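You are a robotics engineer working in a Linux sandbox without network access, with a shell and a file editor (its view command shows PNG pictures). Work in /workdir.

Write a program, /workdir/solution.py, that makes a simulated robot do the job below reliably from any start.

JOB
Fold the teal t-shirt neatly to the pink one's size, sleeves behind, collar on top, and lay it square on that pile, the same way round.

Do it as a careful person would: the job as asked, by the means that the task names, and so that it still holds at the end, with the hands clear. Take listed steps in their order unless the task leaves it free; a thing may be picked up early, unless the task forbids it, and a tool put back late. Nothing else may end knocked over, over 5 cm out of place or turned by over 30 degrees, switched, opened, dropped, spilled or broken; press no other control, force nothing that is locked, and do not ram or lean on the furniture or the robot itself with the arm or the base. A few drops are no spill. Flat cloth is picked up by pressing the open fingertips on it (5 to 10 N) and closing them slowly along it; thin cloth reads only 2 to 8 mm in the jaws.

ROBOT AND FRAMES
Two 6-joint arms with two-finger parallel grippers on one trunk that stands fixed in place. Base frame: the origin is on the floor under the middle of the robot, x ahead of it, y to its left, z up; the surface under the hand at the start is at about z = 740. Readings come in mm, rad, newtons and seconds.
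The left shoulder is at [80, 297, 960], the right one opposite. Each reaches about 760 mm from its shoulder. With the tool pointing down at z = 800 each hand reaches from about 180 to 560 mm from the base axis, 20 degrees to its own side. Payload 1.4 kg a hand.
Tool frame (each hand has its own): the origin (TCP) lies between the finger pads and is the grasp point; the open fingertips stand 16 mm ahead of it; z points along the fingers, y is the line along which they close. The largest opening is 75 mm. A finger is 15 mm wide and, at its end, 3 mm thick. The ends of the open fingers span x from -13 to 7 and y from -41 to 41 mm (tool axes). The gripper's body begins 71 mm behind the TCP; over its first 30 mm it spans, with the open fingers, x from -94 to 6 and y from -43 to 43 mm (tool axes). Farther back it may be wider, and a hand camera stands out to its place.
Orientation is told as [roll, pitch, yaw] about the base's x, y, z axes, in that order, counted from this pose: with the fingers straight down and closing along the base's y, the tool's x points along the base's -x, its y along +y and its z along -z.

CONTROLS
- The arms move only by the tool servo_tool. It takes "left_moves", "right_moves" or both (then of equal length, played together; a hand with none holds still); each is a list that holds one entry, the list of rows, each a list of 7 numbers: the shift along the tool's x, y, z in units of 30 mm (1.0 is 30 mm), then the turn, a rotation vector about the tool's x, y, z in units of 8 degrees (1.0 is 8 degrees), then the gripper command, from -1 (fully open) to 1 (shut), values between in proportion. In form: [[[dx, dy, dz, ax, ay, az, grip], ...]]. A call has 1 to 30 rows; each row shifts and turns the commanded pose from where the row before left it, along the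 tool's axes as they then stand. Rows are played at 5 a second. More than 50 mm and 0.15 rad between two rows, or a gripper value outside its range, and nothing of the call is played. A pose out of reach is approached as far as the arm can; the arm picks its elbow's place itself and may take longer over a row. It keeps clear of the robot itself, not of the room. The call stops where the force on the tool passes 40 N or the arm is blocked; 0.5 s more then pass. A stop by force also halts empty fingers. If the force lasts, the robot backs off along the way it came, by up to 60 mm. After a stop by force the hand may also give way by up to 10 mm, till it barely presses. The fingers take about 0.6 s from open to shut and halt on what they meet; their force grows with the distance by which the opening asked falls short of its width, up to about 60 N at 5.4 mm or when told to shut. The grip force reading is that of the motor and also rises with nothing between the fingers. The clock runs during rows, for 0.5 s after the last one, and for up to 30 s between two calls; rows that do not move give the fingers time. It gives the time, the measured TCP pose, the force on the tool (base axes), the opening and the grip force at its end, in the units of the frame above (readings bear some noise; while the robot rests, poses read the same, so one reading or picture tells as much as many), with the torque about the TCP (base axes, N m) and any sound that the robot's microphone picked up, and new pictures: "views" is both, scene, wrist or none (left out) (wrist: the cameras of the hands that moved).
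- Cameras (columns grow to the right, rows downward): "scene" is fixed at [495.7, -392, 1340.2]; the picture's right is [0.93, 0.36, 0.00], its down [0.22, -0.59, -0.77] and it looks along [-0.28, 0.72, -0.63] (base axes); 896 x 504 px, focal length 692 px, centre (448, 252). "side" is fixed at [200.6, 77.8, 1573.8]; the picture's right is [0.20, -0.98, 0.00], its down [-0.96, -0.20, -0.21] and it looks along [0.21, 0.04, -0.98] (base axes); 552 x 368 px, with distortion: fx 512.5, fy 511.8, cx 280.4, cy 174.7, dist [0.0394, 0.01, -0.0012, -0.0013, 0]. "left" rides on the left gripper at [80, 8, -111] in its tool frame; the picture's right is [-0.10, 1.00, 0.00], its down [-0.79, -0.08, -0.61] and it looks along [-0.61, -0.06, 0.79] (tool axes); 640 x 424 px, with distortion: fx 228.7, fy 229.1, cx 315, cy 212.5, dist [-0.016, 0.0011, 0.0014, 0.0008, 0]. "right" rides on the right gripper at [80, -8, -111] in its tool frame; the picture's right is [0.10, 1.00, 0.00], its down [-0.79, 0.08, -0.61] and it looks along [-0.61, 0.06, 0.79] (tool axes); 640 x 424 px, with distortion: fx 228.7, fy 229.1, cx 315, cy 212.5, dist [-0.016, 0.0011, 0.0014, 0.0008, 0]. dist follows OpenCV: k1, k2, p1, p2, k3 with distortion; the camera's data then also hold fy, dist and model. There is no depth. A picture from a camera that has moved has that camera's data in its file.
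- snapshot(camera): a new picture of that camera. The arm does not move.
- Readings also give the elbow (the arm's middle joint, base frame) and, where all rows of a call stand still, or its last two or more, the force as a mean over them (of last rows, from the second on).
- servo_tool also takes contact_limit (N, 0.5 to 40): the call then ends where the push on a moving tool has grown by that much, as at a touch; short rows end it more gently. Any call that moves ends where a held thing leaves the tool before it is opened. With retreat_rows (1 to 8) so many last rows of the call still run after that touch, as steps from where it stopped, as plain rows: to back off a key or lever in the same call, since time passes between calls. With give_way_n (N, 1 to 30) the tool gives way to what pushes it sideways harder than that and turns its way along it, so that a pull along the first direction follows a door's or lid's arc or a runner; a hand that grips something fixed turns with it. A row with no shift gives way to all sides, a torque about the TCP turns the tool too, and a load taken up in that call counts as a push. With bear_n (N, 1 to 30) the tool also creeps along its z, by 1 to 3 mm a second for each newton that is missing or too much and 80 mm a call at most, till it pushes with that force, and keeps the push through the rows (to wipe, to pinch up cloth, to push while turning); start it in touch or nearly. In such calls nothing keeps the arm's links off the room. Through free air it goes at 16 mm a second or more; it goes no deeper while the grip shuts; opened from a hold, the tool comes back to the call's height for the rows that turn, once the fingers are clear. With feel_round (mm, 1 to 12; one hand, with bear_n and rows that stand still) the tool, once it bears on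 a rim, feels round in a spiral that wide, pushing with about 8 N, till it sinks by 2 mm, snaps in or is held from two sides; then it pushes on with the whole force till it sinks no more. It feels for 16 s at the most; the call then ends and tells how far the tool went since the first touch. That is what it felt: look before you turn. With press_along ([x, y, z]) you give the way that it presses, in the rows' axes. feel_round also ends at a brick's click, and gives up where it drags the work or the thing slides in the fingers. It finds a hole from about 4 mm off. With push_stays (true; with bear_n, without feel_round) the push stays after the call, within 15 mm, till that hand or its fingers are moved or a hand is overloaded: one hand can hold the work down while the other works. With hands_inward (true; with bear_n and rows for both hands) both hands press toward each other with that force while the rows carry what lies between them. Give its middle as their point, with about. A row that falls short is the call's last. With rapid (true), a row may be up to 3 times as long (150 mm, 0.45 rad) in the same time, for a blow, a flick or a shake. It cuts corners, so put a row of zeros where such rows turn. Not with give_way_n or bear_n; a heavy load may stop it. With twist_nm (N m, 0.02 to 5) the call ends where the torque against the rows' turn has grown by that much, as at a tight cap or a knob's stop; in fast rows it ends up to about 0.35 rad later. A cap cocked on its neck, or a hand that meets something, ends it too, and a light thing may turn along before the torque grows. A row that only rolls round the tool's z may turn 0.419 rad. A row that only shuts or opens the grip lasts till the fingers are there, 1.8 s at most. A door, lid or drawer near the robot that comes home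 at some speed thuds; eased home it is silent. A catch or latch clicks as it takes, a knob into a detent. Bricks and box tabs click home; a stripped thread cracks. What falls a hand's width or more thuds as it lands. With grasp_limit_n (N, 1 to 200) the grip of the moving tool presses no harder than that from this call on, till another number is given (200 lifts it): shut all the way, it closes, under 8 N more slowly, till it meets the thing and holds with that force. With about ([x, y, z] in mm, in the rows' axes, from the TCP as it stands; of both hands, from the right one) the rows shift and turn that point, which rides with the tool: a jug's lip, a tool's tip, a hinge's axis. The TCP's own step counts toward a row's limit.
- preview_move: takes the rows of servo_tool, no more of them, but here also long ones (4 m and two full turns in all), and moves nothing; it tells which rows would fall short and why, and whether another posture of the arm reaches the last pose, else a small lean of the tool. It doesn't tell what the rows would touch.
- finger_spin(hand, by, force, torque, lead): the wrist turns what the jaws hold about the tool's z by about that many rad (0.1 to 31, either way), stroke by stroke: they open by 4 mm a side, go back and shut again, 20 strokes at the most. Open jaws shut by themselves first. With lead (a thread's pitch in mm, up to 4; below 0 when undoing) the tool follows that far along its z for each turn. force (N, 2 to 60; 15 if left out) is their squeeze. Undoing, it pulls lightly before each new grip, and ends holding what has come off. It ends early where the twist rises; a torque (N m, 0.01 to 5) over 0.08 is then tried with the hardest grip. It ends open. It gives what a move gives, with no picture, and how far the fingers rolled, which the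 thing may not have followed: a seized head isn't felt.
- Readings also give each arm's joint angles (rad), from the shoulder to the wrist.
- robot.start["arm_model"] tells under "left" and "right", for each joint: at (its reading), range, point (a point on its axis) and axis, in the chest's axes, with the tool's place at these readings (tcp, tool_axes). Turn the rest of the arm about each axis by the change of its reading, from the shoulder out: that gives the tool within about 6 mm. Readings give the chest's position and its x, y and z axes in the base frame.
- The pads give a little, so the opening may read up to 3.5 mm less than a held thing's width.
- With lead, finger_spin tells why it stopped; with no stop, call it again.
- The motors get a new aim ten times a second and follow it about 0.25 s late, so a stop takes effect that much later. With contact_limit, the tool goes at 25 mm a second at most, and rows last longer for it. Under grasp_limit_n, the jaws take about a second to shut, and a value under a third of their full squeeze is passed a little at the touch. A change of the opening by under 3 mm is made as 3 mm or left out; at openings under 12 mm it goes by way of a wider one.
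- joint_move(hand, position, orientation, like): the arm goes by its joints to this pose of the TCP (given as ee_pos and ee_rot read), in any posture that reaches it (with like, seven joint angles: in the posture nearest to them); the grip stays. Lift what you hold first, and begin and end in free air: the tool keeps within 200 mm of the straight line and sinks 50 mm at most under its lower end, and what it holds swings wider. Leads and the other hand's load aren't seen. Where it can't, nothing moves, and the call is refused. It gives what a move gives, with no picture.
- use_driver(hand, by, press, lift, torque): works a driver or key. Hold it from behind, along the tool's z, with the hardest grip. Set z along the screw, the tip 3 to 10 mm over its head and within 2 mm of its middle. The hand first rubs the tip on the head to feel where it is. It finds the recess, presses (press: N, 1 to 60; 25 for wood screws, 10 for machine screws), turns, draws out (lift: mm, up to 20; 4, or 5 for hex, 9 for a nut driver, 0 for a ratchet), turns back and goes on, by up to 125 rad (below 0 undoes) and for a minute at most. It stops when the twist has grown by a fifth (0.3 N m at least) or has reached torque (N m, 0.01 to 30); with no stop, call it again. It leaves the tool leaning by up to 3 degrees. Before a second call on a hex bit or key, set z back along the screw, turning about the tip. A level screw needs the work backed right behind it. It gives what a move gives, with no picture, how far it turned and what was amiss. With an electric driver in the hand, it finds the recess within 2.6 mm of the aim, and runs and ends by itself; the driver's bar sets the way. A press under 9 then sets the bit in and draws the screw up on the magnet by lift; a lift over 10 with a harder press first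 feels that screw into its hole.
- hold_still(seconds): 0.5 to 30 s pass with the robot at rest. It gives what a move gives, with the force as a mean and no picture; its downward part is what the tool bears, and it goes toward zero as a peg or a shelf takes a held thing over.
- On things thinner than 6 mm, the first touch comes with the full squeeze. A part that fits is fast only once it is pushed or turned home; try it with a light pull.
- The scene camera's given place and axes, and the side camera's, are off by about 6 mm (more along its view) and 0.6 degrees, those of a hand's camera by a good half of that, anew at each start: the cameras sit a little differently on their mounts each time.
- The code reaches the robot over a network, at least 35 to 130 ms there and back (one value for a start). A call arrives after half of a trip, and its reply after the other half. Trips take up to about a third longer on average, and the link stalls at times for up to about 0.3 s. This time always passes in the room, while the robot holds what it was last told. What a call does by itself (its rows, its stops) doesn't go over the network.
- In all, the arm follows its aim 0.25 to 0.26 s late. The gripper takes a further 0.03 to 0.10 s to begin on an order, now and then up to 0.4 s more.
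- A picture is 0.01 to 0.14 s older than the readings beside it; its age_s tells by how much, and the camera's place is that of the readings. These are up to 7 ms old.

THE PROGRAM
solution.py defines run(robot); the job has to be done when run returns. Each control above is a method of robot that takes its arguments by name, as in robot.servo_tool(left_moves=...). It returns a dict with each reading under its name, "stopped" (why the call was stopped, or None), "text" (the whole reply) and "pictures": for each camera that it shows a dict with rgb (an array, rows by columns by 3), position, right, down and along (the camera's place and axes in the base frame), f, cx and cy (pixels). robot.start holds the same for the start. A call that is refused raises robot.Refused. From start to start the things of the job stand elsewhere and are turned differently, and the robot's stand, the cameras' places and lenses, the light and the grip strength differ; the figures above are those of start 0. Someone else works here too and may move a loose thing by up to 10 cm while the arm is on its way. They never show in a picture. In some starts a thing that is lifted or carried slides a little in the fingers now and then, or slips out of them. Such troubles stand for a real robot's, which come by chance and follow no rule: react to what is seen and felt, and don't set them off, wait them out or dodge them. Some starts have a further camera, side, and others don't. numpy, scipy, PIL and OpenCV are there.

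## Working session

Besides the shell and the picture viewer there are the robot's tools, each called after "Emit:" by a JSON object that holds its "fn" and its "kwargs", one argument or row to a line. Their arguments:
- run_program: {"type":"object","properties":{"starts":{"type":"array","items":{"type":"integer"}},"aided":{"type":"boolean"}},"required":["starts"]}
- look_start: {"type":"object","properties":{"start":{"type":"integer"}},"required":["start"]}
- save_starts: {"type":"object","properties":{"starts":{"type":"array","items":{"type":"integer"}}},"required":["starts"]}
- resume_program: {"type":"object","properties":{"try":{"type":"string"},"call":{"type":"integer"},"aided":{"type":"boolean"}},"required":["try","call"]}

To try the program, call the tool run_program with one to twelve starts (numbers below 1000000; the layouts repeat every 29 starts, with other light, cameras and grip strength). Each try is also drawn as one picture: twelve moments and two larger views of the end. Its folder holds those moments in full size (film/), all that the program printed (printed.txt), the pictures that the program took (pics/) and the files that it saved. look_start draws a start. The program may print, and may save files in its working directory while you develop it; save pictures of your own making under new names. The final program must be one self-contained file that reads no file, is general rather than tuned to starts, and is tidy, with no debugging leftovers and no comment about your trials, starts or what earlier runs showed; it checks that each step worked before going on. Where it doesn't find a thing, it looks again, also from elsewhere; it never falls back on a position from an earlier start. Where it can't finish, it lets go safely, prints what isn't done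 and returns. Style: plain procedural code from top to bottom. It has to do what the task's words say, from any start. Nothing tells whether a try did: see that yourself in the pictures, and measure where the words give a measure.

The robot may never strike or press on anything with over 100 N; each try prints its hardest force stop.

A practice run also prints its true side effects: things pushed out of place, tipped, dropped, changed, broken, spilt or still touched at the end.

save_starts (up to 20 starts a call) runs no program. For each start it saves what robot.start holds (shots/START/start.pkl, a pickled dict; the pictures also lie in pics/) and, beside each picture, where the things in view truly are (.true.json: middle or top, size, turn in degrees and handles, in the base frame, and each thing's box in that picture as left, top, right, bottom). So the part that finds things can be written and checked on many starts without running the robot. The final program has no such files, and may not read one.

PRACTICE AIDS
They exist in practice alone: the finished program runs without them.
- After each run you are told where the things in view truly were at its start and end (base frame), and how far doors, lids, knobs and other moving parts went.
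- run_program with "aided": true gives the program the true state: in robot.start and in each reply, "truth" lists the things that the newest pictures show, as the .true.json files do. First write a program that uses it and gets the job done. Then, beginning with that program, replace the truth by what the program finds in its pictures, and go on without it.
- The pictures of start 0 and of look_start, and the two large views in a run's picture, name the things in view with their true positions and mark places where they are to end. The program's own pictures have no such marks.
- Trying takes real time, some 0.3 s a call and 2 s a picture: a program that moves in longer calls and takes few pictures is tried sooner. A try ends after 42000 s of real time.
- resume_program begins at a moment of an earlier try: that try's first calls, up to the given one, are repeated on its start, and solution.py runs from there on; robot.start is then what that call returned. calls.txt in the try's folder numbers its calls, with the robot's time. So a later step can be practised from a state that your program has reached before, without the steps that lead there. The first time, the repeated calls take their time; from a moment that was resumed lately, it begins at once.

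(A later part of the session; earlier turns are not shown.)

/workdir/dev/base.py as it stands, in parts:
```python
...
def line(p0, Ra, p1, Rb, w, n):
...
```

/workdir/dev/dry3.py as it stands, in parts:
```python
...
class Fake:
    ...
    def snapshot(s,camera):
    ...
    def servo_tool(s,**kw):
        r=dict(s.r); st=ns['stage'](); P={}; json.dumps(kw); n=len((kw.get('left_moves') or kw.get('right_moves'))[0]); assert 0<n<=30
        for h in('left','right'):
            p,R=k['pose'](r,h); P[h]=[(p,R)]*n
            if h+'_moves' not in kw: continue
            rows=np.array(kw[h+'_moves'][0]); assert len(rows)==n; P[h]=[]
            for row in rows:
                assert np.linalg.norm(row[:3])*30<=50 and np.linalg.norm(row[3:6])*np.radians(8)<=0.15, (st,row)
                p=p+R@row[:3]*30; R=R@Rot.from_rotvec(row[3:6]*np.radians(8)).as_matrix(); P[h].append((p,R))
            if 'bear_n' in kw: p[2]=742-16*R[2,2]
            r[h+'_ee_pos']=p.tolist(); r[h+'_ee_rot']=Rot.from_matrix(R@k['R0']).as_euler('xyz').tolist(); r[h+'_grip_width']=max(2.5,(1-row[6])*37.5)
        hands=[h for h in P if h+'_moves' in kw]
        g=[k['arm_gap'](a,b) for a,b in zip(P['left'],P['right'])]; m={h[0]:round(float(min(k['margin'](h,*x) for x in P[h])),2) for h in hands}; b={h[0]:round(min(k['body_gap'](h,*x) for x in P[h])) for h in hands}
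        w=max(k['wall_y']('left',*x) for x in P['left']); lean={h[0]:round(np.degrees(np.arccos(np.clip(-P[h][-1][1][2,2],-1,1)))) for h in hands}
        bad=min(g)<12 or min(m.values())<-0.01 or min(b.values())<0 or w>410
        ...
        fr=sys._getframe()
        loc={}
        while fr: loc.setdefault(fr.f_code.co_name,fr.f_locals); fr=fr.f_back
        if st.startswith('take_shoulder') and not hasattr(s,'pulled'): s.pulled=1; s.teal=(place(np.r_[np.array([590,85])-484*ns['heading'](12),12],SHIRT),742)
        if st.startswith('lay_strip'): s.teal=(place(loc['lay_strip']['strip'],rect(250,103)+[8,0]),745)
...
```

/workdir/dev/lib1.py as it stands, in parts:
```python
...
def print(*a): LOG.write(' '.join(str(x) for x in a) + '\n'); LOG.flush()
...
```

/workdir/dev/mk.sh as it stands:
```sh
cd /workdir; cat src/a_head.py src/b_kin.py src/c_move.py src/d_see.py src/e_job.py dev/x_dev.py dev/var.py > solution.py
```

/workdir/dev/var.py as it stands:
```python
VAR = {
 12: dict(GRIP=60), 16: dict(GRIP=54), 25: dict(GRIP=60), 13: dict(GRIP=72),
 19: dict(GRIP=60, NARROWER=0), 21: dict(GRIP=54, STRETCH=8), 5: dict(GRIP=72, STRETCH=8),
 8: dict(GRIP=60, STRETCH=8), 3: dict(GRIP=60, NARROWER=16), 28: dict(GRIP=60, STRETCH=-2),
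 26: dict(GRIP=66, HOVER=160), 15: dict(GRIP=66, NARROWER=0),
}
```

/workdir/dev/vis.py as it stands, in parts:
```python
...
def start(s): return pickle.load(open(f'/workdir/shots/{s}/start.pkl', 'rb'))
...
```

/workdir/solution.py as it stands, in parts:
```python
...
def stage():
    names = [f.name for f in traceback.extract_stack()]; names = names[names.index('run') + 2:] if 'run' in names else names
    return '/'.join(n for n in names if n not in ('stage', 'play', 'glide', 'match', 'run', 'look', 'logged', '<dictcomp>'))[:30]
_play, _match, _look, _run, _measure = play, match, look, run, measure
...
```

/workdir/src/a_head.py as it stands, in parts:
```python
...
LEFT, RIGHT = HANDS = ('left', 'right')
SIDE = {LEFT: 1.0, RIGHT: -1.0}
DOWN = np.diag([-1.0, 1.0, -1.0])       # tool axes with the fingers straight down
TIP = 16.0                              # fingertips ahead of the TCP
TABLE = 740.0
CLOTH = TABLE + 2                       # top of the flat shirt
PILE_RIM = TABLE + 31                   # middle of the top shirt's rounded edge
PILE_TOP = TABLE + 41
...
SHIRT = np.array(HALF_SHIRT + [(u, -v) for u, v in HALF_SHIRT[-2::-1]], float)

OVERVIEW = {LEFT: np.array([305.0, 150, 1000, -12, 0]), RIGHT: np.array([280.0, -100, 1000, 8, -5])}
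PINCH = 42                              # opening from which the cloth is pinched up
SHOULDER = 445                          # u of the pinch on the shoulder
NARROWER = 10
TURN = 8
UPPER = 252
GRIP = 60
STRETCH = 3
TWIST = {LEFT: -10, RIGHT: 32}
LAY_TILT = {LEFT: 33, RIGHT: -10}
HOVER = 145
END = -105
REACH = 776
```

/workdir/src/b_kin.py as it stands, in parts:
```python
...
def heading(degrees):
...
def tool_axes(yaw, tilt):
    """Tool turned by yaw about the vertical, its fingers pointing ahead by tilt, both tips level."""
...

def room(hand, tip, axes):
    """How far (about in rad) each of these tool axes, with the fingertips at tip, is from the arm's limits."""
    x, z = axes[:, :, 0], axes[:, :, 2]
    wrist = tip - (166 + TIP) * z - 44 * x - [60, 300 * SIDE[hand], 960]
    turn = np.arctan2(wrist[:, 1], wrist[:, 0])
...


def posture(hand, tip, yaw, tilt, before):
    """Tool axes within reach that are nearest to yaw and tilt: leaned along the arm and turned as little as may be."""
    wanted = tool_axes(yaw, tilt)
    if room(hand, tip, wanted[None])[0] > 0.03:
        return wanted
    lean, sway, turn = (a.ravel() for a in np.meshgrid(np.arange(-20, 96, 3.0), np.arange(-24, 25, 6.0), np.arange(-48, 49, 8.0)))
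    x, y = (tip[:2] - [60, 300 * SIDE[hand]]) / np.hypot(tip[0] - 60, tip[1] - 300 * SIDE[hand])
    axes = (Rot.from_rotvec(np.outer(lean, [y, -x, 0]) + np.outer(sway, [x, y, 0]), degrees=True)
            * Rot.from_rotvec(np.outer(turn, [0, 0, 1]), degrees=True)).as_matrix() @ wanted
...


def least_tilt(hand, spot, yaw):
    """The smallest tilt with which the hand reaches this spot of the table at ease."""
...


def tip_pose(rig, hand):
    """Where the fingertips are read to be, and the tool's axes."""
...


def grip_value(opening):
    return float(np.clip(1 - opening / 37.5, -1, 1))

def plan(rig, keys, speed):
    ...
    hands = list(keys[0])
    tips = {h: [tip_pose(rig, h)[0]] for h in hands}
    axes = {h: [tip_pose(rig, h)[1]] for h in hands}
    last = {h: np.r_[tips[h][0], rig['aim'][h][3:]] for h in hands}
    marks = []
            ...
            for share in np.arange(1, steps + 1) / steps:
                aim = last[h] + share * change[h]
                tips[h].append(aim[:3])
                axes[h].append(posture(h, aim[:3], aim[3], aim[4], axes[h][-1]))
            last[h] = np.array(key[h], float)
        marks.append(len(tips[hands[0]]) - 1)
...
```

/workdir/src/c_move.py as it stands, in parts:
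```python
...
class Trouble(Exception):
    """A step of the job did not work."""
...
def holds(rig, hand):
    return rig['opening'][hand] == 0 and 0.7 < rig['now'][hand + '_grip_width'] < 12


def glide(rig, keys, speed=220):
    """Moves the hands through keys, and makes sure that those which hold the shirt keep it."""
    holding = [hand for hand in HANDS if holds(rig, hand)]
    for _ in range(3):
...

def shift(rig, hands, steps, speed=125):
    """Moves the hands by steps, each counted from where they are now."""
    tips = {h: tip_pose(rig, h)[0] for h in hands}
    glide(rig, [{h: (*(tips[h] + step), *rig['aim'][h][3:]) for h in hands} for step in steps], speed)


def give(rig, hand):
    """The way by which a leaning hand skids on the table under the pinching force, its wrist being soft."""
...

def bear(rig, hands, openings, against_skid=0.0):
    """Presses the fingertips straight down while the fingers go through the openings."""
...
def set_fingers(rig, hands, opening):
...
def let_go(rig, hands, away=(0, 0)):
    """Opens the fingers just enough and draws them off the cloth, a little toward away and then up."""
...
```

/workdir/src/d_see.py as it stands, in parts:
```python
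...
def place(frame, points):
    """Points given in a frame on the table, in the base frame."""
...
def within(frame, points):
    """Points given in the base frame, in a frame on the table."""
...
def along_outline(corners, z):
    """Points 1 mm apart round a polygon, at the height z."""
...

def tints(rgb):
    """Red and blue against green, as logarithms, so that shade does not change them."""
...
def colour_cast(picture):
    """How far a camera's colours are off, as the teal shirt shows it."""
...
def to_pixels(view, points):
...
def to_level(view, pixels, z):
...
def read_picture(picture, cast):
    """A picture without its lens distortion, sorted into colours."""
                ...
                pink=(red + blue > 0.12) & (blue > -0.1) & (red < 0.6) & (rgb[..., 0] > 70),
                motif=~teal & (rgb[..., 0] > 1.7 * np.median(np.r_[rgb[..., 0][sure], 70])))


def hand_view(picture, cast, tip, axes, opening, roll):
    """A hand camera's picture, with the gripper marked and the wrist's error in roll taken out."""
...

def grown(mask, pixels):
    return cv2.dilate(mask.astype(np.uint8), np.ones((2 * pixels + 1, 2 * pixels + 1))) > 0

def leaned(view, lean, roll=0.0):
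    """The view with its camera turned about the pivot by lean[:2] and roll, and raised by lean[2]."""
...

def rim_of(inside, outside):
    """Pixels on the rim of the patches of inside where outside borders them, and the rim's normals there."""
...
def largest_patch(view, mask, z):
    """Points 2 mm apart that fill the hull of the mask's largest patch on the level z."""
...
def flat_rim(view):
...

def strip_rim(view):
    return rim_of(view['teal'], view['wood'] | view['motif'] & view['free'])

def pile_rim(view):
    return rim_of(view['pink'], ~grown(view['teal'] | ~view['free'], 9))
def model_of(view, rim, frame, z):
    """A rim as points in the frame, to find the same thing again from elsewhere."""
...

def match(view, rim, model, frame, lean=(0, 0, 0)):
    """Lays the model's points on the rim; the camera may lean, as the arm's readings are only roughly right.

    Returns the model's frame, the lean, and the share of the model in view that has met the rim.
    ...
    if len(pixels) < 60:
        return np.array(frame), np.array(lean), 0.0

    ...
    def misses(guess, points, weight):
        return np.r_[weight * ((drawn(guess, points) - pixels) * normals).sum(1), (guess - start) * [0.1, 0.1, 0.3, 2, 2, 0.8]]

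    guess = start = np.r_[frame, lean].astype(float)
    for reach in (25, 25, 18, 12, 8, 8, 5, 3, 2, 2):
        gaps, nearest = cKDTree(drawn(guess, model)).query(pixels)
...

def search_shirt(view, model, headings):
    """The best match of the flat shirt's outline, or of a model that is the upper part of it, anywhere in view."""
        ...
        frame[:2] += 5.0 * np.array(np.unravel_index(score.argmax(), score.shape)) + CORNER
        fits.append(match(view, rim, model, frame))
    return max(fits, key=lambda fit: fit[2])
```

View /tmp/m1.png

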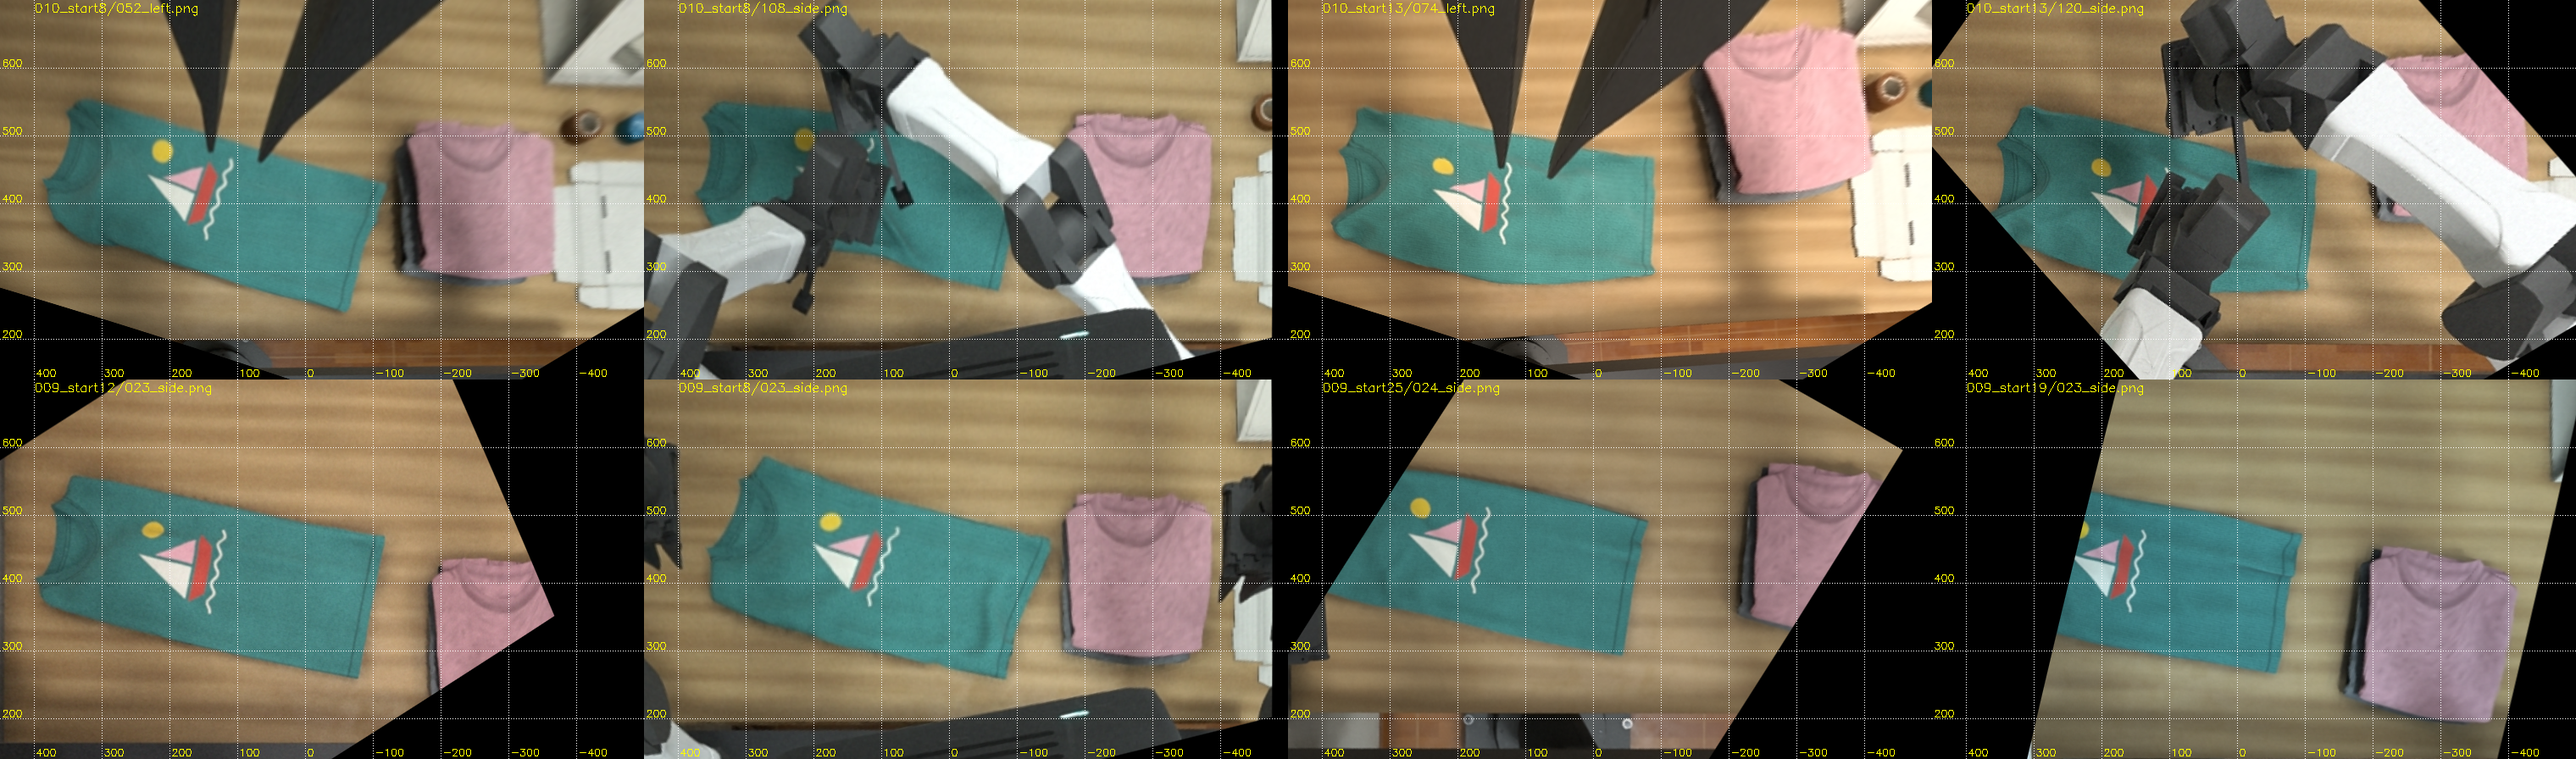

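```bash
cd /workdir; cp -r src dev/src_010; python3 - <<'EOF'
p='src/a_head.py'; s=open(p).read()
s=s.replace("DOWN = np.diag","MOUNT = {hand: np.array([60, 300 * SIDE[hand], 960]) for hand in HANDS}\nDOWN = np.diag")
s=s.replace("PILE_RIM =","STRIP = TABLE + 8                       # rim of the shirt with its sides folded\nPILE_RIM =")
s=s.replace("\nOVERVIEW =","COLLAR_TIP = np.array([500.0, -57])     # the right one\n\nOVERVIEW =")
s=s.replace("SHOULDER = 445","SHOULDER = 442")
open(p,'w').write(s)

p='src/b_kin.py'; s=open(p).read()
s=s.replace("44 * x - [60, 300 * SIDE[hand], 960]","44 * x - MOUNT[hand]")
s=s.replace('''def posture(hand, tip, yaw, tilt, before):
    """Tool axes within reach that are nearest to yaw and tilt: leaned along the arm and turned as little as may be."""
    wanted = tool_axes(yaw, tilt)
''','''def posture(hand, tip, wanted, before):
    """Tool axes within reach that are nearest to those wanted: leaned along the arm and turned as little as may be."""
''')
s=s.replace("    x, y = (tip[:2] - [60, 300 * SIDE[hand]]) / np.hypot(tip[0] - 60, tip[1] - 300 * SIDE[hand])\n","    x, y, _ = outward(hand, tip)\n")
s=s.replace("def room(",'''def outward(hand, point):
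    """The level direction from the hand's shoulder to the point."""
    way = np.r_[point[:2] - MOUNT[hand][:2], 0]
    return way / np.linalg.norm(way)


def arm_axes(hand, tip, axes):
    """As columns: the directions along and across the arm; and the axes of the wrist's three joints."""
    out = outward(hand, tip - (166 + TIP) * axes[:, 2] - 44 * axes[:, 0])
    across = np.array([-out[1], out[0], 0])
    front = np.cross(axes[:, 2], across)
    return np.c_[out, across], np.c_[across, front / np.linalg.norm(front), axes[:, 2]]


def misreading(rig, hand, tip, axes):
    """The shift and the turn that take a pose as it is read to the true one."""
    level, wrist = arm_axes(hand, tip, axes)
    errors = rig['errors'][hand]
    return level @ errors['shift'], Rot.from_rotvec(wrist @ errors['turn'], degrees=True).as_matrix()


def room(''')
a=s.index('def least_tilt'); b=s.index('def grip_value')
s=s[:a]+'''def as_read(rig, hand, aim):
    """The fingertips' place and the tool's axes as they will be read when the hand is truly at aim."""
    tip, axes = np.array(aim[:3], float), tool_axes(*aim[3:])
    shift, turn = misreading(rig, hand, tip, axes)
    return tip - shift, turn.T @ axes


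def least_tilt(rig, hand, spot, yaw):
    """The smallest tilt with which the hand reaches this spot of the table at ease."""
    for tilt in range(46):
        tip, axes = as_read(rig, hand, (*spot, TABLE, yaw, tilt))
        if room(hand, tip, axes[None])[0] > 0.06:
            break
    return tilt


def read_pose(rig, hand):
    """Where the fingertips are read to be, and the tool's axes."""
    axes = Rot.from_euler('xyz', rig['now'][hand + '_ee_rot']).as_matrix() @ DOWN
    return np.array(rig['now'][hand + '_ee_pos']) + TIP * axes[:, 2], axes


def fingertips(rig, hand):
    tip, axes = read_pose(rig, hand)
    return tip + misreading(rig, hand, tip, axes)[0]


'''+s[b:]
s=s.replace("tips = {h: [tip_pose(rig, h)[0]] for h in hands}","tips = {h: [read_pose(rig, h)[0]] for h in hands}").replace("axes = {h: [tip_pose(rig, h)[1]] for h in hands}","axes = {h: [read_pose(rig, h)[1]] for h in hands}")
s=s.replace("np.r_[tips[h][0], rig['aim'][h][3:]]","np.r_[fingertips(rig, h), rig['aim'][h][3:]]")
s=s.replace("""                aim = last[h] + share * change[h]
                tips[h].append(aim[:3])
                axes[h].append(posture(h, aim[:3], aim[3], aim[4], axes[h][-1]))
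""","""                tip, wanted = as_read(rig, h, last[h] + share * change[h])
                tips[h].append(tip)
                axes[h].append(posture(h, tip, wanted, axes[h][-1]))
""")
open(p,'w').write(s)

p='src/c_move.py'; s=open(p).read()
s=s.replace("tips = {h: tip_pose(rig, h)[0] for h in hands}","tips = {h: fingertips(rig, h) for h in hands}").replace("tip_pose","read_pose")
s=s.replace("0.7 < rig['now']","1.2 < rig['now']")
a=s.index('def give('); b=s.index('def bear(')
s=s[:a]+'''def skid(rig, hand):
    """The way, in the tool's axes, by which the soft arm lets the fingertips skid under the pinching force."""
    tip, axes = read_pose(rig, hand)
    out = outward(hand, tip)
    return (5 + 36 * (axes[:, 2] @ out)) * out @ axes


'''+s[b:]
s=s.replace("-against_skid * give(rig, h) @ read_pose(rig, h)[1] / 30","-against_skid * skid(rig, h) / 30")
open(p,'w').write(s)

p='src/d_see.py'; s=open(p).read()
s=s.replace(""",
                motif=~teal & (rgb[..., 0] > 1.7 * np.median(np.r_[rgb[..., 0][sure], 70])))""",")")
a=s.index('def hand_view'); b=s.index('def grown')
s=s[:a]+'''def gripper_mask(view, tip, axes, opening):
    """The part of a hand camera's picture that its gripper may hide."""
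    ends = [(x, y * (opening / 2 + 7), 4) for x in (-17, 11) for y in (-1, 1)]
    body = [(x, y * 54, z) for x in (-96, 10) for y in (-1, 1) for z in (-75, -117)]
    hull = cv2.convexHull(to_pixels(view, tip + np.array(ends + body) @ axes.T).astype(np.int32))
    return cv2.fillConvexPoly(np.zeros(view['teal'].shape, np.uint8), hull, 1) > 0


'''+s[b:]
a=s.index('def leaned'); b=s.index('def rim_of')
s=s[:a]+'''def displaced(view, turn, shift):
    """The view with its camera turned about the pivot and shifted."""
    pivot = view['pivot'] + shift
    return dict(view, axes=view['axes'] @ turn.T, pivot=pivot, position=pivot + turn @ (view['position'] - view['pivot']))


def leaned(view, lean):
    """The view with its camera turned about the x and y axes by lean[:2], and raised by lean[2]."""
    return displaced(view, Rot.from_rotvec([*lean[:2], 0], degrees=True).as_matrix(), [0, 0, lean[2]])


'''+s[b:]
a=s.index('def strip_rim'); b=s.index('def pile_rim')
s=s[:a]+s[b:]
s=s.replace('''def match(view, rim, model, frame, lean=(0, 0, 0)):
    """Lays the model's points on the rim; the camera may lean, as the arm's readings are only roughly right.
''','''def match(view, rim, model, frame, doubt=1.0):
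    """Lays the model's points on the rim. The camera may lean a little, the more the greater the doubt about it.
''')
s=s.replace("return np.array(frame), np.array(lean), 0.0","return np.array(frame), np.zeros(3), 0.0")
s=s.replace("(guess - start) * [0.1, 0.1, 0.3, 2, 2, 0.8]]","(guess - start) / leeway]")
s=s.replace("    guess = start = np.r_[frame, lean].astype(float)\n","    guess = start = np.r_[frame, 0, 0, 0].astype(float)\n    leeway = np.r_[10, 10, 3, doubt * np.array([0.05, 0.05, 0.3])]\n")
s=s.replace("def search_shirt(view, model, headings):","def search_shirt(view, model, headings, doubt=1.0):").replace("fits.append(match(view, rim, model, frame))","fits.append(match(view, rim, model, frame, doubt))")
s+='''

def stirred(before, after):
    """Whether the shirt has moved between two pictures of a fixed camera."""
    changed = before['teal'] & after['wood'] | before['wood'] & after['teal']
    return (~grown(~changed, 4)).sum() > 150
'''
open(p,'w').write(s)
EOF
cat > src/e_job.py <<'EOF'


# ---------------------------------------------------------------- looking for things

def look(rig, camera):
    """A new picture; that of a hand's camera with the known errors of the arm's readings taken out."""
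    view = read_picture(rig['robot'].snapshot(camera=camera)['pictures'][camera], rig['cast'][camera])
    if camera not in HANDS:
        return view
    tip, axes = read_pose(rig, camera)
    view.update(pivot=tip, free=~gripper_mask(view, tip, axes, rig['now'][camera + '_grip_width']))
    shift, turn = misreading(rig, camera, tip, axes)
    return displaced(view, turn, shift + [0, 0, rig['errors'][camera]['height']])


def overview(rig, hands, step=(0, 0)):
    rig['opening'].update({h: 22 for h in hands})
    glide(rig, [{h: OVERVIEW[h] + [*step, 0, 0, 0] for h in hands}])


def calibrate(rig):
    """Finds the flat shirt with all cameras. Its known shape tells by how much each arm's readings are off."""
    for step in ((0, 0), (70, 60), (20, -90)):
        overview(rig, HANDS, step)
        fits = {h: search_shirt(look(rig, h), OUTLINE, range(-40, 41, 10), 10) for h in HANDS}
        if min(met for _, _, met in fits.values()) > 0.75:
            break
    else:
        raise Trouble('I do not see the teal t-shirt lying flat')
    frames = [frame for frame, _, _ in fits.values()]
    guess = np.mean(frames, axis=0)
    fixed = []
    for camera in set(rig['cast']) - set(HANDS):
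        view = look(rig, camera)
        frame, _, met = match(view, flat_rim(view), OUTLINE, guess, 2)
        if met > 0.35 and abs(frame[2] - guess[2]) < 10 and np.linalg.norm(frame[:2] - guess[:2]) < 50:
            fixed.append(frame)
    angle = np.mean(fixed or frames, axis=0)[2]
    middle = np.mean([place(frame, (200, 0)) for frame in frames + fixed], axis=0)
    shirt = np.r_[middle - 200 * heading(angle), angle]
    for hand, (frame, lean, _) in fits.items():
        tip, axes = read_pose(rig, hand)
        level, wrist = arm_axes(hand, tip, axes)
        turn = Rot.from_rotvec([0, 0, angle - frame[2]], degrees=True) * Rot.from_rotvec([*lean[:2], 0], degrees=True)
        rig['errors'][hand] = dict(shift=(place(shirt, within(frame, tip)) - tip[:2]) @ level[:2], height=lean[2],
                                   turn=np.linalg.solve(wrist, turn.as_rotvec(degrees=True)))
    return shirt


def find_shirt(rig):
    """The frame of the shirt while it lies flat."""
    for step in ((0, 0), (70, 60), (20, -90)):
        overview(rig, HANDS, step)
        frame, _, met = max((search_shirt(look(rig, h), OUTLINE, range(-40, 41, 10)) for h in HANDS), key=lambda fit: fit[2])
        if met > 0.6:
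            return frame
    raise Trouble('I do not see the teal t-shirt lying flat')


def find_shoulder(rig):
    """The frame of the right shoulder once the hem is lifted; a pleat at the collar lets it turn against the rest."""
    u, v, _ = OUTLINE.T
    for y in (100, 170, 40):
        glide(rig, [{LEFT: (480, y, TABLE + 220, 0, 12)}])
        view = look(rig, LEFT)
        top, lean, met = search_shirt(view, OUTLINE[(u > 380) & (v > COLLAR_TIP[1])], range(-21, 50, 7))
        seam = OUTLINE[(u > 400) & (v < -75)]
        rim = cKDTree(to_level(leaned(view, lean), flat_rim(view)[0], CLOTH)[:, :2])
        frames = [np.r_[place(top, COLLAR_TIP) - place((0, 0, angle), COLLAR_TIP), angle] for angle in top[2] + np.arange(-40, 15)]
        gaps = [np.minimum(rim.query(place(frame, seam))[0], 20).mean() for frame in frames]
        if met > 0.7 and min(gaps) < 6:
            return frames[np.argmin(gaps)]
    raise Trouble('I do not see the shoulder of the teal t-shirt')


def find_strip(rig, angle):
    """The frame at the middle of the shirt once its sides are folded, and its widths."""
    for step in ((0, 0), (60, 0), (0, 70)):
        overview(rig, [LEFT], step)
        view = look(rig, LEFT)
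        patch = largest_patch(view, view['teal'], STRIP)
        if len(patch) > 15000:
            frame, length, widths = measure(patch, angle)
            if 470 < length < 535:
                frame[:2] = place(frame, (length / 2 - UPPER, 0))
                return frame, widths
    raise Trouble('the sides did not fold into a straight strip')


def beside_pile(rig, middle):
    """The right hand's picture from where it has the whole pile in view."""
    glide(rig, [{RIGHT: (max(0.7 * middle[0] + 47, 250), middle[1] + 215, 1005, -4, -4)}])
    return look(rig, RIGHT)


def spot_pile(rig):
    """Roughly the middle of the pink shirt."""
    for step in ((0, 0), (110, -110), (0, -280)):
        overview(rig, [RIGHT], step)
        view = look(rig, RIGHT)
        patch = largest_patch(view, view['pink'], PILE_RIM)
        if len(patch) > 4000:
            return patch.mean(0)
    raise Trouble('I do not see the pink t-shirt')


def find_pile(rig, middle):
    """The pink shirt's frame, size and outline; it is looked for first about the given middle."""
    for _ in range(4):
        view = beside_pile(rig, middle)
        patch = largest_patch(view, view['pink'], PILE_RIM)
        if len(patch) < 4000:
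            middle = spot_pile(rig)
            continue
        frame, length, widths = measure(patch, 0)
        model = model_of(view, pile_rim(view), frame, PILE_RIM)
        model = model[(abs(model[:, :2]) < np.array([length, widths.max()]) / 2 + 12).all(1)]
        if len(np.unique(np.arctan2(model[:, 1], model[:, 0]) // 0.1)) > 53 and np.linalg.norm(frame[:2] - middle) < 20:
            return dict(frame=frame, length=length, width=widths.max(), model=model)
        middle = frame[:2]
    raise Trouble('I do not see the whole of the pink t-shirt')


# ---------------------------------------------------------------- the job

def pinch(rig, grips):
    """Pinches the cloth up at grips, (x, y, yaw, tilt) for each hand; tells whether it was there and is held."""
    hands = list(grips)
    before = look(rig, 'scene')

    def over(height):
        return {h: (x, y, TABLE + height, yaw, tilt) for h, (x, y, yaw, tilt) in grips.items()}

    rig['opening'].update({h: PINCH for h in hands})
    glide(rig, [over(90), over(40)])
    if not stirred(before, look(rig, 'scene')):
        glide(rig, [over(17)], 100)
        bear(rig, hands, [PINCH] * 8, 0.4)
        bear(rig, hands, [*range(PINCH - 4, 7, -4), 0, 0, 0], 0.9)
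        set_fingers(rig, hands, 0)
        shift(rig, hands, [(0, 0, 50)], watch=False)
        if all(holds(rig, h) for h in hands):
            return True
        glide(rig, [over(22)], 100, watch=False)
        set_fingers(rig, hands, 22)
    shift(rig, hands, [(0, 0, 90)])
    return False


def take_hem(rig, shirt, fold):
    """The right hand takes the hem on the right fold line and draws the shirt within the left hand's reach."""
    for _ in range(4):
        u = 35 + max(0, 222 - place(shirt, (35, -fold))[0])
        yaw = shirt[2] + 5
        glide(rig, [{LEFT: (420, 260, 930, 0, 10), RIGHT: (*place(shirt, (u, -fold)), TABLE + 100, yaw, -12)}])
        view = look(rig, RIGHT)
        frame, _, met = match(view, flat_rim(view), OUTLINE, shirt)
        if met > 0.6 and pinch(rig, {RIGHT: (*place(frame, (u, -fold)), yaw, -12)}):
            glide(rig, [{RIGHT: (240, -100, TABLE + 170, 30, 0)}], 125)
            return u
        shirt = find_shirt(rig)
    raise Trouble('I could not pick up the hem')


def take_shoulder(rig, fold):
    """The left hand takes the right shoulder on the fold line."""
    for _ in range(4):
        frame = find_shoulder(rig)
        spot, yaw = place(frame, (SHOULDER, -fold - 3)), frame[2] - 5
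        if pinch(rig, {LEFT: (*spot, yaw, least_tilt(rig, LEFT, spot, yaw))}):
            return
    raise Trouble('I could not pick up the shoulder')


def lay_strip(rig, strip, u_hem, fold):
    """Hangs the shirt from its right fold line and lays it down to and fro, so that both sides end up behind."""
    half = (SHOULDER - u_hem + TAUT) / 2

    def key(middle, angle, height):
        reach = half * heading(angle)
        return {LEFT: (*(middle + reach), TABLE + height, angle - 10, 27), RIGHT: (*(middle - reach), TABLE + height, angle, 0)}

    def over(v):
        return place(strip, ((SHOULDER + u_hem) / 2 - 242, v))

    left, right = (fingertips(rig, h)[:2] for h in HANDS)
    middle, angle = (left + right) / 2, np.degrees(np.arctan2(*(left - right)[::-1]))
    glide(rig, [key(middle + [20, 15], angle + 5, 200), key((middle + over(-60)) / 2 + [10, 0], (angle + strip[2]) / 2, 310),
                key(over(-60), strip[2], 395)], 125)
    turn = 2 * fold + TURN
    way = [(-60, 388), (-52, 365), (30, 292), (338 - turn, turn), (315 - turn, turn - 22),
           (-18, fold - 12), (22 - fold, 30), (7 - fold, 13)]
    glide(rig, [key(over(v), strip[2], height) for v, height in way], 110)
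    let_go(rig, HANDS, -22 * heading(strip[2] + 90))


def carrying(frame, z, tilts, spread=0):
    """The hands' aims for holding the shirt's middle across the frame."""
    return {h: (*place(frame, (0, SIDE[h] * (GRIP + spread))), z, frame[2] - 90 + TWIST[h], tilts[h]) for h in HANDS}


def take_middle(rig, angle):
    """Both hands pinch the strip across its middle, through the sides that lie folded behind."""
    for _ in range(4):
        glide(rig, [{LEFT: OVERVIEW[LEFT], RIGHT: (330, -200, 980, 0, 0)}])
        strip, _ = find_strip(rig, angle)
        tilt = max(least_tilt(rig, RIGHT, place(strip, (0, -GRIP)), strip[2] - 90 + TWIST[RIGHT]), 18)
        tilts = {LEFT: min(tilt + 13, 40), RIGHT: tilt}
        glide(rig, [carrying(strip, TABLE + 130, tilts, 35)])
        if pinch(rig, {h: np.delete(aim, 2) for h, aim in carrying(strip, TABLE, tilts).items()}):
            return strip, tilts
    raise Trouble('I could not pick up the folded shirt')


def lay_on_pile(rig, strip, tilts, pile):
    """Lifts the strip so that it hangs in halves, and lays it on the pile from the far edge toward the robot."""
    high = PILE_TOP + 262

    def over(u):
        return np.r_[place(pile['frame'], (u, 0)), pile['frame'][2]]

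    ahead = next(u for u in range(HOVER, -200, -3) if np.linalg.norm(place(over(u), (0, GRIP)) - MOUNT[LEFT][:2]) < REACH)

    def between(way, turned, z):
        frame = strip + np.array([way ** 1.5, way, turned]) * (over(ahead) - strip)
        return carrying(frame, z, {h: tilts[h] + turned * (LAY_TILT[h] - tilts[h]) for h in HANDS}, STRETCH)

    glide(rig, [between(0.05, 0.05, TABLE + 170), between(0.15, 0.3, high - 20), between(0.42, 0.75, high + 5)], 125)
    glide(rig, [between(0.7, 1, high + 5), between(1, 1, high)], 125)
    way = [(min(ahead, HOVER - 7), 242), (HOVER - 85, 165), (HOVER - 155, 97), (END + 18, 40), (END, 20)]
    glide(rig, [carrying(over(u), PILE_TOP + height, LAY_TILT, STRETCH) for u, height in way], 110)
    let_go(rig, HANDS)


def check_result(rig, pile):
    glide(rig, [{LEFT: OVERVIEW[LEFT], RIGHT: (*rig['aim'][RIGHT][:2], 950, 0, 0)}])
    view = beside_pile(rig, pile['frame'][:2])
    patch = within(pile['frame'], largest_patch(view, view['teal'], PILE_TOP + 8))
    beyond = np.r_[patch.max(0), -patch.min(0)] - np.tile([pile['length'], pile['width']], 2) / 2
    print('beyond the far, left, near and right edge:', beyond.round())


def run(robot):
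    rig = dict(robot=robot, now=robot.start, opening={h: 75 for h in HANDS}, aim={h: np.zeros(5) for h in HANDS},
               errors={h: dict(shift=np.zeros(2), turn=np.zeros(3), height=0.0) for h in HANDS},
               cast={camera: colour_cast(picture) for camera, picture in robot.start['pictures'].items()})
    try:
        shirt = calibrate(rig)
        pile = find_pile(rig, spot_pile(rig))
        fold = (pile['width'] - NARROWER) / 2
        beside = max(place(pile['frame'], (u, pile['width'] / 2))[1] for u in (0, 120)) + 295
        strip = np.array([np.clip(shirt[0] + 140, 385, 430), np.clip(beside, 100, 140), 75])
        u_hem = take_hem(rig, shirt, fold)
        take_shoulder(rig, fold)
        lay_strip(rig, strip, u_hem, fold)
        overview(rig, HANDS)
        pile = find_pile(rig, pile['frame'][:2])
        strip, tilts = take_middle(rig, strip[2])
        lay_on_pile(rig, strip, tilts, pile)
        check_result(rig, pile)
    except Trouble as trouble:
        print('Not done:', trouble)
EOF
python3 - <<'EOF'
p='/workdir/src/c_move.py'; s=open(p).read()
s=s.replace("def glide(rig, keys, speed=220):","def glide(rig, keys, speed=220, watch=True):").replace("holding = [hand for hand in HANDS if holds(rig, hand)]","holding = [hand for hand in HANDS if holds(rig, hand) and (watch or hand not in keys[0])]")
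s=s.replace("def shift(rig, hands, steps, speed=125):","def shift(rig, hands, steps, watch=True):").replace("for step in steps], speed)","for step in steps], 125, watch)")
open(p,'w').write(s)
p='/workdir/src/d_see.py'; s=open(p).read()
s=s.replace("def tints(","OUTLINE = along_outline(SHIRT, CLOTH)\n\n\ndef tints(")
open(p,'w').write(s)
p='/workdir/src/a_head.py'; s=open(p).read()
s=s.replace("TURN = 8","TAUT = 6\nTURN = 8")
open(p,'w').write(s)
EOF
cat > dev/x_dev.py <<'EOF'


# ---- dev logging (not part of the final program)
import os, time, traceback, sys, pickle
np.set_printoptions(precision=1, suppress=True, linewidth=200)
LOG = open('log.txt', 'w'); T0 = time.time(); N = [0]; RIG = []
def log(*a): LOG.write(' '.join(str(x) for x in a) + '\n'); LOG.flush()
def start_number(): return int(os.environ.get('DRY') or os.getcwd().split('start')[-1])
def stage():
    names = [f.name for f in traceback.extract_stack()]; names = names[names.index('run') + 2:] if 'run' in names else names
    return '/'.join(n for n in names if n not in ('stage', 'play', 'glide', 'match', 'run', 'look', 'logged', '<dictcomp>', 'servo_tool'))[:30]
_play, _match, _look, _run, _measure, _stirred = play, match, look, run, measure, stirred
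def true_teal(r):
    for t in r.get('truth', []):
        if 'teal' in t['name']: log('   TRUE', np.array(t['own_corners']).astype(int).tolist(), t['neck'], t['top_z'], 'wall %.0f' % (time.time() - T0))
def play(rig, rows, **kw):
    RIG[:] = [rig]
    st = stage(); extra = (st in SHOW) and 'bear_n' not in kw
    _play(rig, rows, **kw, **({'views': 'both'} if extra else {})); r = rig['now']; N[0] += 1
    for h in rows:
        log('%3d %-26s t=%.1f %s' % (N[0], st, r['clock'], h[0]), fingertips(rig, h), np.degrees(r[h + '_ee_rot']).round(), 'F', np.array(r[h + '_ft_force']).round(), 'w', r[h + '_grip_width'], r[h + '_grasp_force'], r['stopped'] or '')
    for l in r['text'].split('\n'):
        if 'reach' in l or 'sound' in l or 'left the' in l: log('   !!', l[:200])
    if extra:
        true_teal(r)
        if 'side' in rig['cast'] and st.startswith('lay_on_pile'): rig['robot'].snapshot(camera='side'); N[0] += 1
SHOW = ('lay_strip', 'lay_on_pile', 'take_middle/pinch/set_fingers', 'take_shoulder/pinch/set_finger')
def look(rig, camera):
    N[0] += 1; v = _look(rig, camera)
    if not os.environ.get('DRY'): pickle.dump({k: v[k] for k in ('lens', 'position', 'pivot', 'axes')}, open('view_%03d_%s.pkl' % (N[0], camera), 'wb'))
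    return v
def match(view, rim, model, frame, *a):
    r = _match(view, rim, model, frame, *a)
    if 'search' in [f.name[:6] for f in traceback.extract_stack()]: return r
    log('    match', stage(), 'frame', r[0], 'moved', r[0] - frame, 'lean', r[1], 'met %.2f' % r[2], len(rim[0])); return r
def stirred(a, b):
    log('    stirred', [int((~grown(~(a['teal'] & b['wood'] | a['wood'] & b['teal']), k)).sum()) for k in (0, 2, 4)]); return _stirred(a, b)
_search = search_shirt
def search_shirt(*a):
    r = _search(*a); log('    search', stage(), r[0], 'lean', r[1], 'met %.2f' % r[2]); return r
def measure(patch, near):
    r = _measure(patch, near); log('    measure', stage(), r[0], 'len %.0f' % r[1], r[2].round()); return r
def logged(f):
    def logged(rig, *a):
        r = f(rig, *a); log('  =', f.__name__, {k: v for k, v in r.items() if k != 'model'} if isinstance(r, dict) else r, rig['errors'] if f.__name__ == 'calibrate' else '', a[0] if f.__name__ == 'pinch' and print is None else ''); return r
    return logged
calibrate, find_shoulder, find_pile, find_strip = (logged(f) for f in (calibrate, find_shoulder, find_pile, find_strip))
_pinch = pinch
def pinch(rig, grips):
    log('  grips', {h: np.array(g) for h, g in grips.items()}); return _pinch(rig, grips)
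def run(robot):
    v = VAR.get(start_number(), {}); globals().update(v); log('VAR', v)
    _run(robot)
    if not os.environ.get('DRY'):
        rig = RIG[0]
        if not any(holds(rig, h) for h in HANDS) and 'PILE' in globals(): final_views(rig)
        for cam in ('scene', 'side'):
            if cam in robot.start['pictures']: true_teal(robot.snapshot(camera=cam))
_check = check_result
def check_result(rig, pile):
    globals()['PILE'] = pile; return _check(rig, pile)
def final_views(rig):
    f = PILE['frame']
    glide(rig, [{RIGHT: (*place(f, (10, 12)), 1040, f[2] + 80, 0)}]); look(rig, RIGHT)
    glide(rig, [{RIGHT: (230, -540, 1000, 0, 0), LEFT: (*place(f, (0, 190)), 900, f[2] - 90, 15)}]); look(rig, LEFT)
    glide(rig, [{LEFT: (300, 300, 1000, 0, 0)}])
EOF
sed -i 's/names = names\[names.index(.run.) + 2:\]/names = names[names.index("run") + 2:]/' dev/x_dev.py
sed -i "s/if n not in ('stage', 'play'/if n != 'pinch' or True if n not in ('stage', 'play'/; s/if n != 'pinch' or True if n not in/if n not in/" dev/x_dev.py
python3 - <<'EOF'
p='/workdir/dev/x_dev.py'; s=open(p).read()
s=s.replace("    return '/'.join(n for n in names if","    return '/'.join(n for n in dict.fromkeys(names) if")
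open(p,'w').write(s)
p='/workdir/dev/dry3.py'; s=open(p).read()
s=s.replace("st.startswith('take_shoulder') and not","st.startswith('take_shoulder') and not")
open(p,'w').write(s)
EOF
echo 'VAR = {}' > dev/var.py; bash dev/mk.sh; cd /tmp/dry; time python3 /workdir/dev/dry3.py 0 v | cut -c1-150; cat log.txt | grep -v '^ *[0-9]' | cut -c1-250| head -40
```

```text
0 calibrate/overview           rows 4 gap 113@3 margin {'l': 0.03, 'r': 0.05} body {'l': 99, 'r': 99} wall 329 lean {'l': 1, 'r': 4} 
0 spot_pile/overview           rows 2 gap 113@0 margin {'r': 0.06} body {'r': 99} wall 313 lean {'r': 4} 
0 find_pile/beside_pile        rows 3 gap 118@0 margin {'r': 0.07} body {'r': 99} wall 313 lean {'r': 5} 
0 take_hem                     rows 6 gap 113@5 margin {'l': 0.06, 'r': 0.06} body {'l': 99, 'r': 58} wall 339 lean {'l': 10, 'r': 12} 
0 take_hem/pinch               rows 3 gap 117@0 margin {'r': 0.34} body {'r': 58} wall 339 lean {'r': 12} 
0 take_hem/pinch               rows 3 gap 138@0 margin {'r': 0.49} body {'r': 41} wall 339 lean {'r': 12} 
0 take_hem/pinch/bear          rows 8 gap 141@1 margin {'r': 0.54} body {'r': 33} wall 339 lean {'r': 12} 
0 take_hem/pinch/bear          rows 11 gap 144@1 margin {'r': 0.58} body {'r': 32} wall 339 lean {'r': 12} 
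0 take_hem/pinch/set_fingers   rows 2 gap 144@0 margin {'r': 0.58} body {'r': 32} wall 339 lean {'r': 12} 
0 take_hem/pinch/shift         rows 4 gap 129@3 margin {'r': 0.44} body {'r': 37} wall 339 lean {'r': 12} 
0 take_hem                     rows 8 gap 132@0 margin {'r': 0.39} body {'r': 42} wall 339 lean {'r': 0} 
0 take_shoulder/find_shoulder  rows 5 gap 108@4 margin {'l': 0.06} body {'l': 99} wall 331 lean {'l': 13} 
0 take_shoulder/pinch          rows 7 gap 24@5 margin {'l': 0.06} body {'l': 99} wall 257 lean {'l': 34} 
0 take_shoulder/pinch          rows 3 gap 29@0 margin {'l': 0.08} body {'l': 99} wall 178 lean {'l': 33} 
0 take_shoulder/pinch/bear     rows 8 gap 31@6 margin {'l': 0.11} body {'l': 99} wall 176 lean {'l': 33} 
0 take_shoulder/pinch/bear     rows 11 gap 29@10 margin {'l': 0.27} body {'l': 224} wall 176 lean {'l': 33} 
0 take_shoulder/pinch/set_finger rows 2 gap 29@0 margin {'l': 0.48} body {'l': 224} wall 176 lean {'l': 33} 
0 take_shoulder/pinch/shift    rows 4 gap 23@3 margin {'l': 0.42} body {'l': 99} wall 185 lean {'l': 33} 
0 lay_strip                    rows 22 gap 29@0 margin {'l': 0.06, 'r': 0.05} body {'l': 99, 'r': 56} wall 340 lean {'l': 42, 'r': 31} 
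0 lay_strip                    rows 27 gap 171@12 margin {'l': 0.06, 'r': 0.05} body {'l': 99, 'r': 64} wall 378 lean {'l': 27, 'r': 0} 
0 lay_strip/let_go/set_fingers rows 2 gap 187@0 margin {'l': 0.75, 'r': 0.71} body {'l': 99, 'r': 99} wall 322 lean {'l': 27, 'r': 0} 
0 lay_strip/let_go/shift       rows 5 gap 187@0 margin {'l': 0.52, 'r': 0.45} body {'l': 99, 'r': 99} wall 319 lean {'l': 27, 'r': 0} 
0 overview                     rows 12 gap 114@11 margin {'l': 0.03, 'r': 0.06} body {'l': 99, 'r': 99} wall 319 lean {'l': 1, 'r': 4} 
0 find_pile/beside_pile        rows 3 gap 120@0 margin {'r': 0.07} body {'r': 99} wall 313 lean {'r': 5} 
0 take_middle                  rows 4 gap 148@0 margin {'l': 0.03, 'r': 0.06} body {'l': 99, 'r': 99} wall 313 lean {'l': 1, 'r': 0} 
0 take_middle/find_strip/overvie rows 2 gap 227@0 margin {'l': 0.03} body {'l': 99} wall 313 lean {'l': 1} 
0 take_middle                  rows 9 gap 72@8 margin {'l': 0.09, 'r': 0.12} body {'l': 67, 'r': 99} wall 349 lean {'l': 31, 'r': 25} 
0 take_middle/pinch            rows 4 gap 22@2 margin {'l': 0.49, 'r': 0.03} body {'l': 22, 'r': 99} wall 336 lean {'l': 31, 'r': 18} 
0 take_middle/pinch            rows 3 gap 22@1 margin {'l': 0.46, 'r': 0.24} body {'l': 22, 'r': 99} wall 276 lean {'l': 31, 'r': 18} 
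0 take_middle/pinch/bear       rows 8 gap 23@0 margin {'l': 0.41, 'r': 0.29} body {'l': 14, 'r': 99} wall 268 lean {'l': 31, 'r': 18} 
0 take_middle/pinch/bear       rows 11 gap 33@0 margin {'l': 0.33, 'r': 0.39} body {'l': -3, 'r': 134} wall 264 lean {'l': 31, 'r': 18} <<<
0 take_middle/pinch/set_fingers rows 2 gap 50@0 margin {'l': 0.33, 'r': 0.53} body {'l': -3, 'r': 134} wall 264 lean {'l': 31, 'r': 18} <<<
0 take_middle/pinch/shift      rows 4 gap 23@3 margin {'l': 0.37, 'r': 0.45} body {'l': 0, 'r': 99} wall 292 lean {'l': 23, 'r': 18} 
0 lay_on_pile                  rows 17 gap 30@5 margin {'l': 0.2, 'r': 0.03} body {'l': 14, 'r': 99} wall 344 lean {'l': 33, 'r': 18} 
0 lay_on_pile                  rows 12 gap 67@0 margin {'l': 0.03, 'r': 0.04} body {'l': 99, 'r': 99} wall 259 lean {'l': 68, 'r': 19} 
0 lay_on_pile                  rows 17 gap 53@16 margin {'l': 0.05, 'r': 0.06} body {'l': 19, 'r': 19} wall 171 lean {'l': 33, 'r': 10} 
0 lay_on_pile/let_go/set_fingers rows 2 gap 53@0 margin {'l': 0.48, 'r': 0.69} body {'l': 19, 'r': 19} wall 95 lean {'l': 33, 'r': 10} 
0 lay_on_pile/let_go/shift     rows 4 gap 53@1 margin {'l': 0.28, 'r': 0.45} body {'l': 20, 'r': 19} wall 113 lean {'l': 33, 'r': 10} 
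0 check_result                 rows 14 gap 66@0 margin {'l': 0.03, 'r': 0.23} body {'l': 28, 'r': 25} wall 313 lean {'l': 1, 'r': 0} 
0 check_result/beside_pile     rows 8 gap 136@7 margin {'r': 0.05} body {'r': 83} wall 313 lean {'r': 5} 
beyond the far, left, near and right edge: [ 2. -2.  0.  2.]
0 time 81
VAR {}
    search calibrate/search_shirt [229.3 117.4   1.2] lean [0.1 0.  0.1] met 1.00
    search calibrate/search_shirt [229.3 116.9   1.2] lean [-0.   0.   0.3] met 1.00
    match calibrate frame [227.5 117.2   1.1] moved [-1.7  0.1 -0. ] lean [ 0.   0.2 -0.6] met 1.00 872
    match calibrate frame [228.9 117.1   1.2] moved [-0.4 -0.1  0.1] lean [0.  0.  0.1] met 0.99 849
  = calibrate [228.7 117.1   1.2] {'left': {'shift': array([-0.3, -0.5]), 'height': np.float64(0.1132348234020837), 'turn': array([0.1, 0.1, 0. ])}, 'right': {'shift': array([-0.2,  0.5]), 'height': np.float64(0.25210284676947214), 'turn': array([ 0.
    measure find_pile/measure [ 334. -323.    0.] len 244 [214. 214. 214. 214. 214. 214. 214. 214. 214.]
  = find_pile {'frame': array([ 334., -323.,    0.]), 'length': np.float64(244.0), 'width': np.float64(214.0)}  
    match take_hem frame [228.7 116.6   1.2] moved [-0.  -0.5  0. ] lean [-0.  -0.  -0.1] met 1.00 1156
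  grips {'right': array([265.9,  15.4,   6.2, -12. ])}
    stirred [0, 0, 0]
    search take_shoulder/find_shoulder/se [115.6 -14.1  11.8] lean [ 0. -0.  0.] met 1.00
  = find_shoulder [115.6 -14.1  11.8]  
  grips {'left': array([569.8, -26.5,   6.8,  33. ])}
    stirred [0, 0, 0]
    measure find_pile/measure [ 334. -323.    0.] len 244 [214. 214. 214. 214. 214. 214. 214. 214. 214.]
  = find_pile {'frame': array([ 334., -323.,    0.]), 'length': np.float64(244.0), 'width': np.float64(214.0)}  
    measure take_middle/find_strip/measure [385.6 109.2  75. ] len 499 [207. 207. 207. 207. 207. 206. 207. 206. 207.]
  = find_strip (array([384.9, 106.7,  75. ]), array([207.2, 207.2, 207.2, 207.2, 207.2, 206.3, 206.6, 206.3, 207.2]))  
  grips {'left': array([327. , 122.2, -25. ,  31. ]), 'right': array([442.9,  91.2,  17. ,  18. ])}
    stirred [0, 0, 0]
real	0m7.453s
user	0m7.067s
sys	0m0.664s
```

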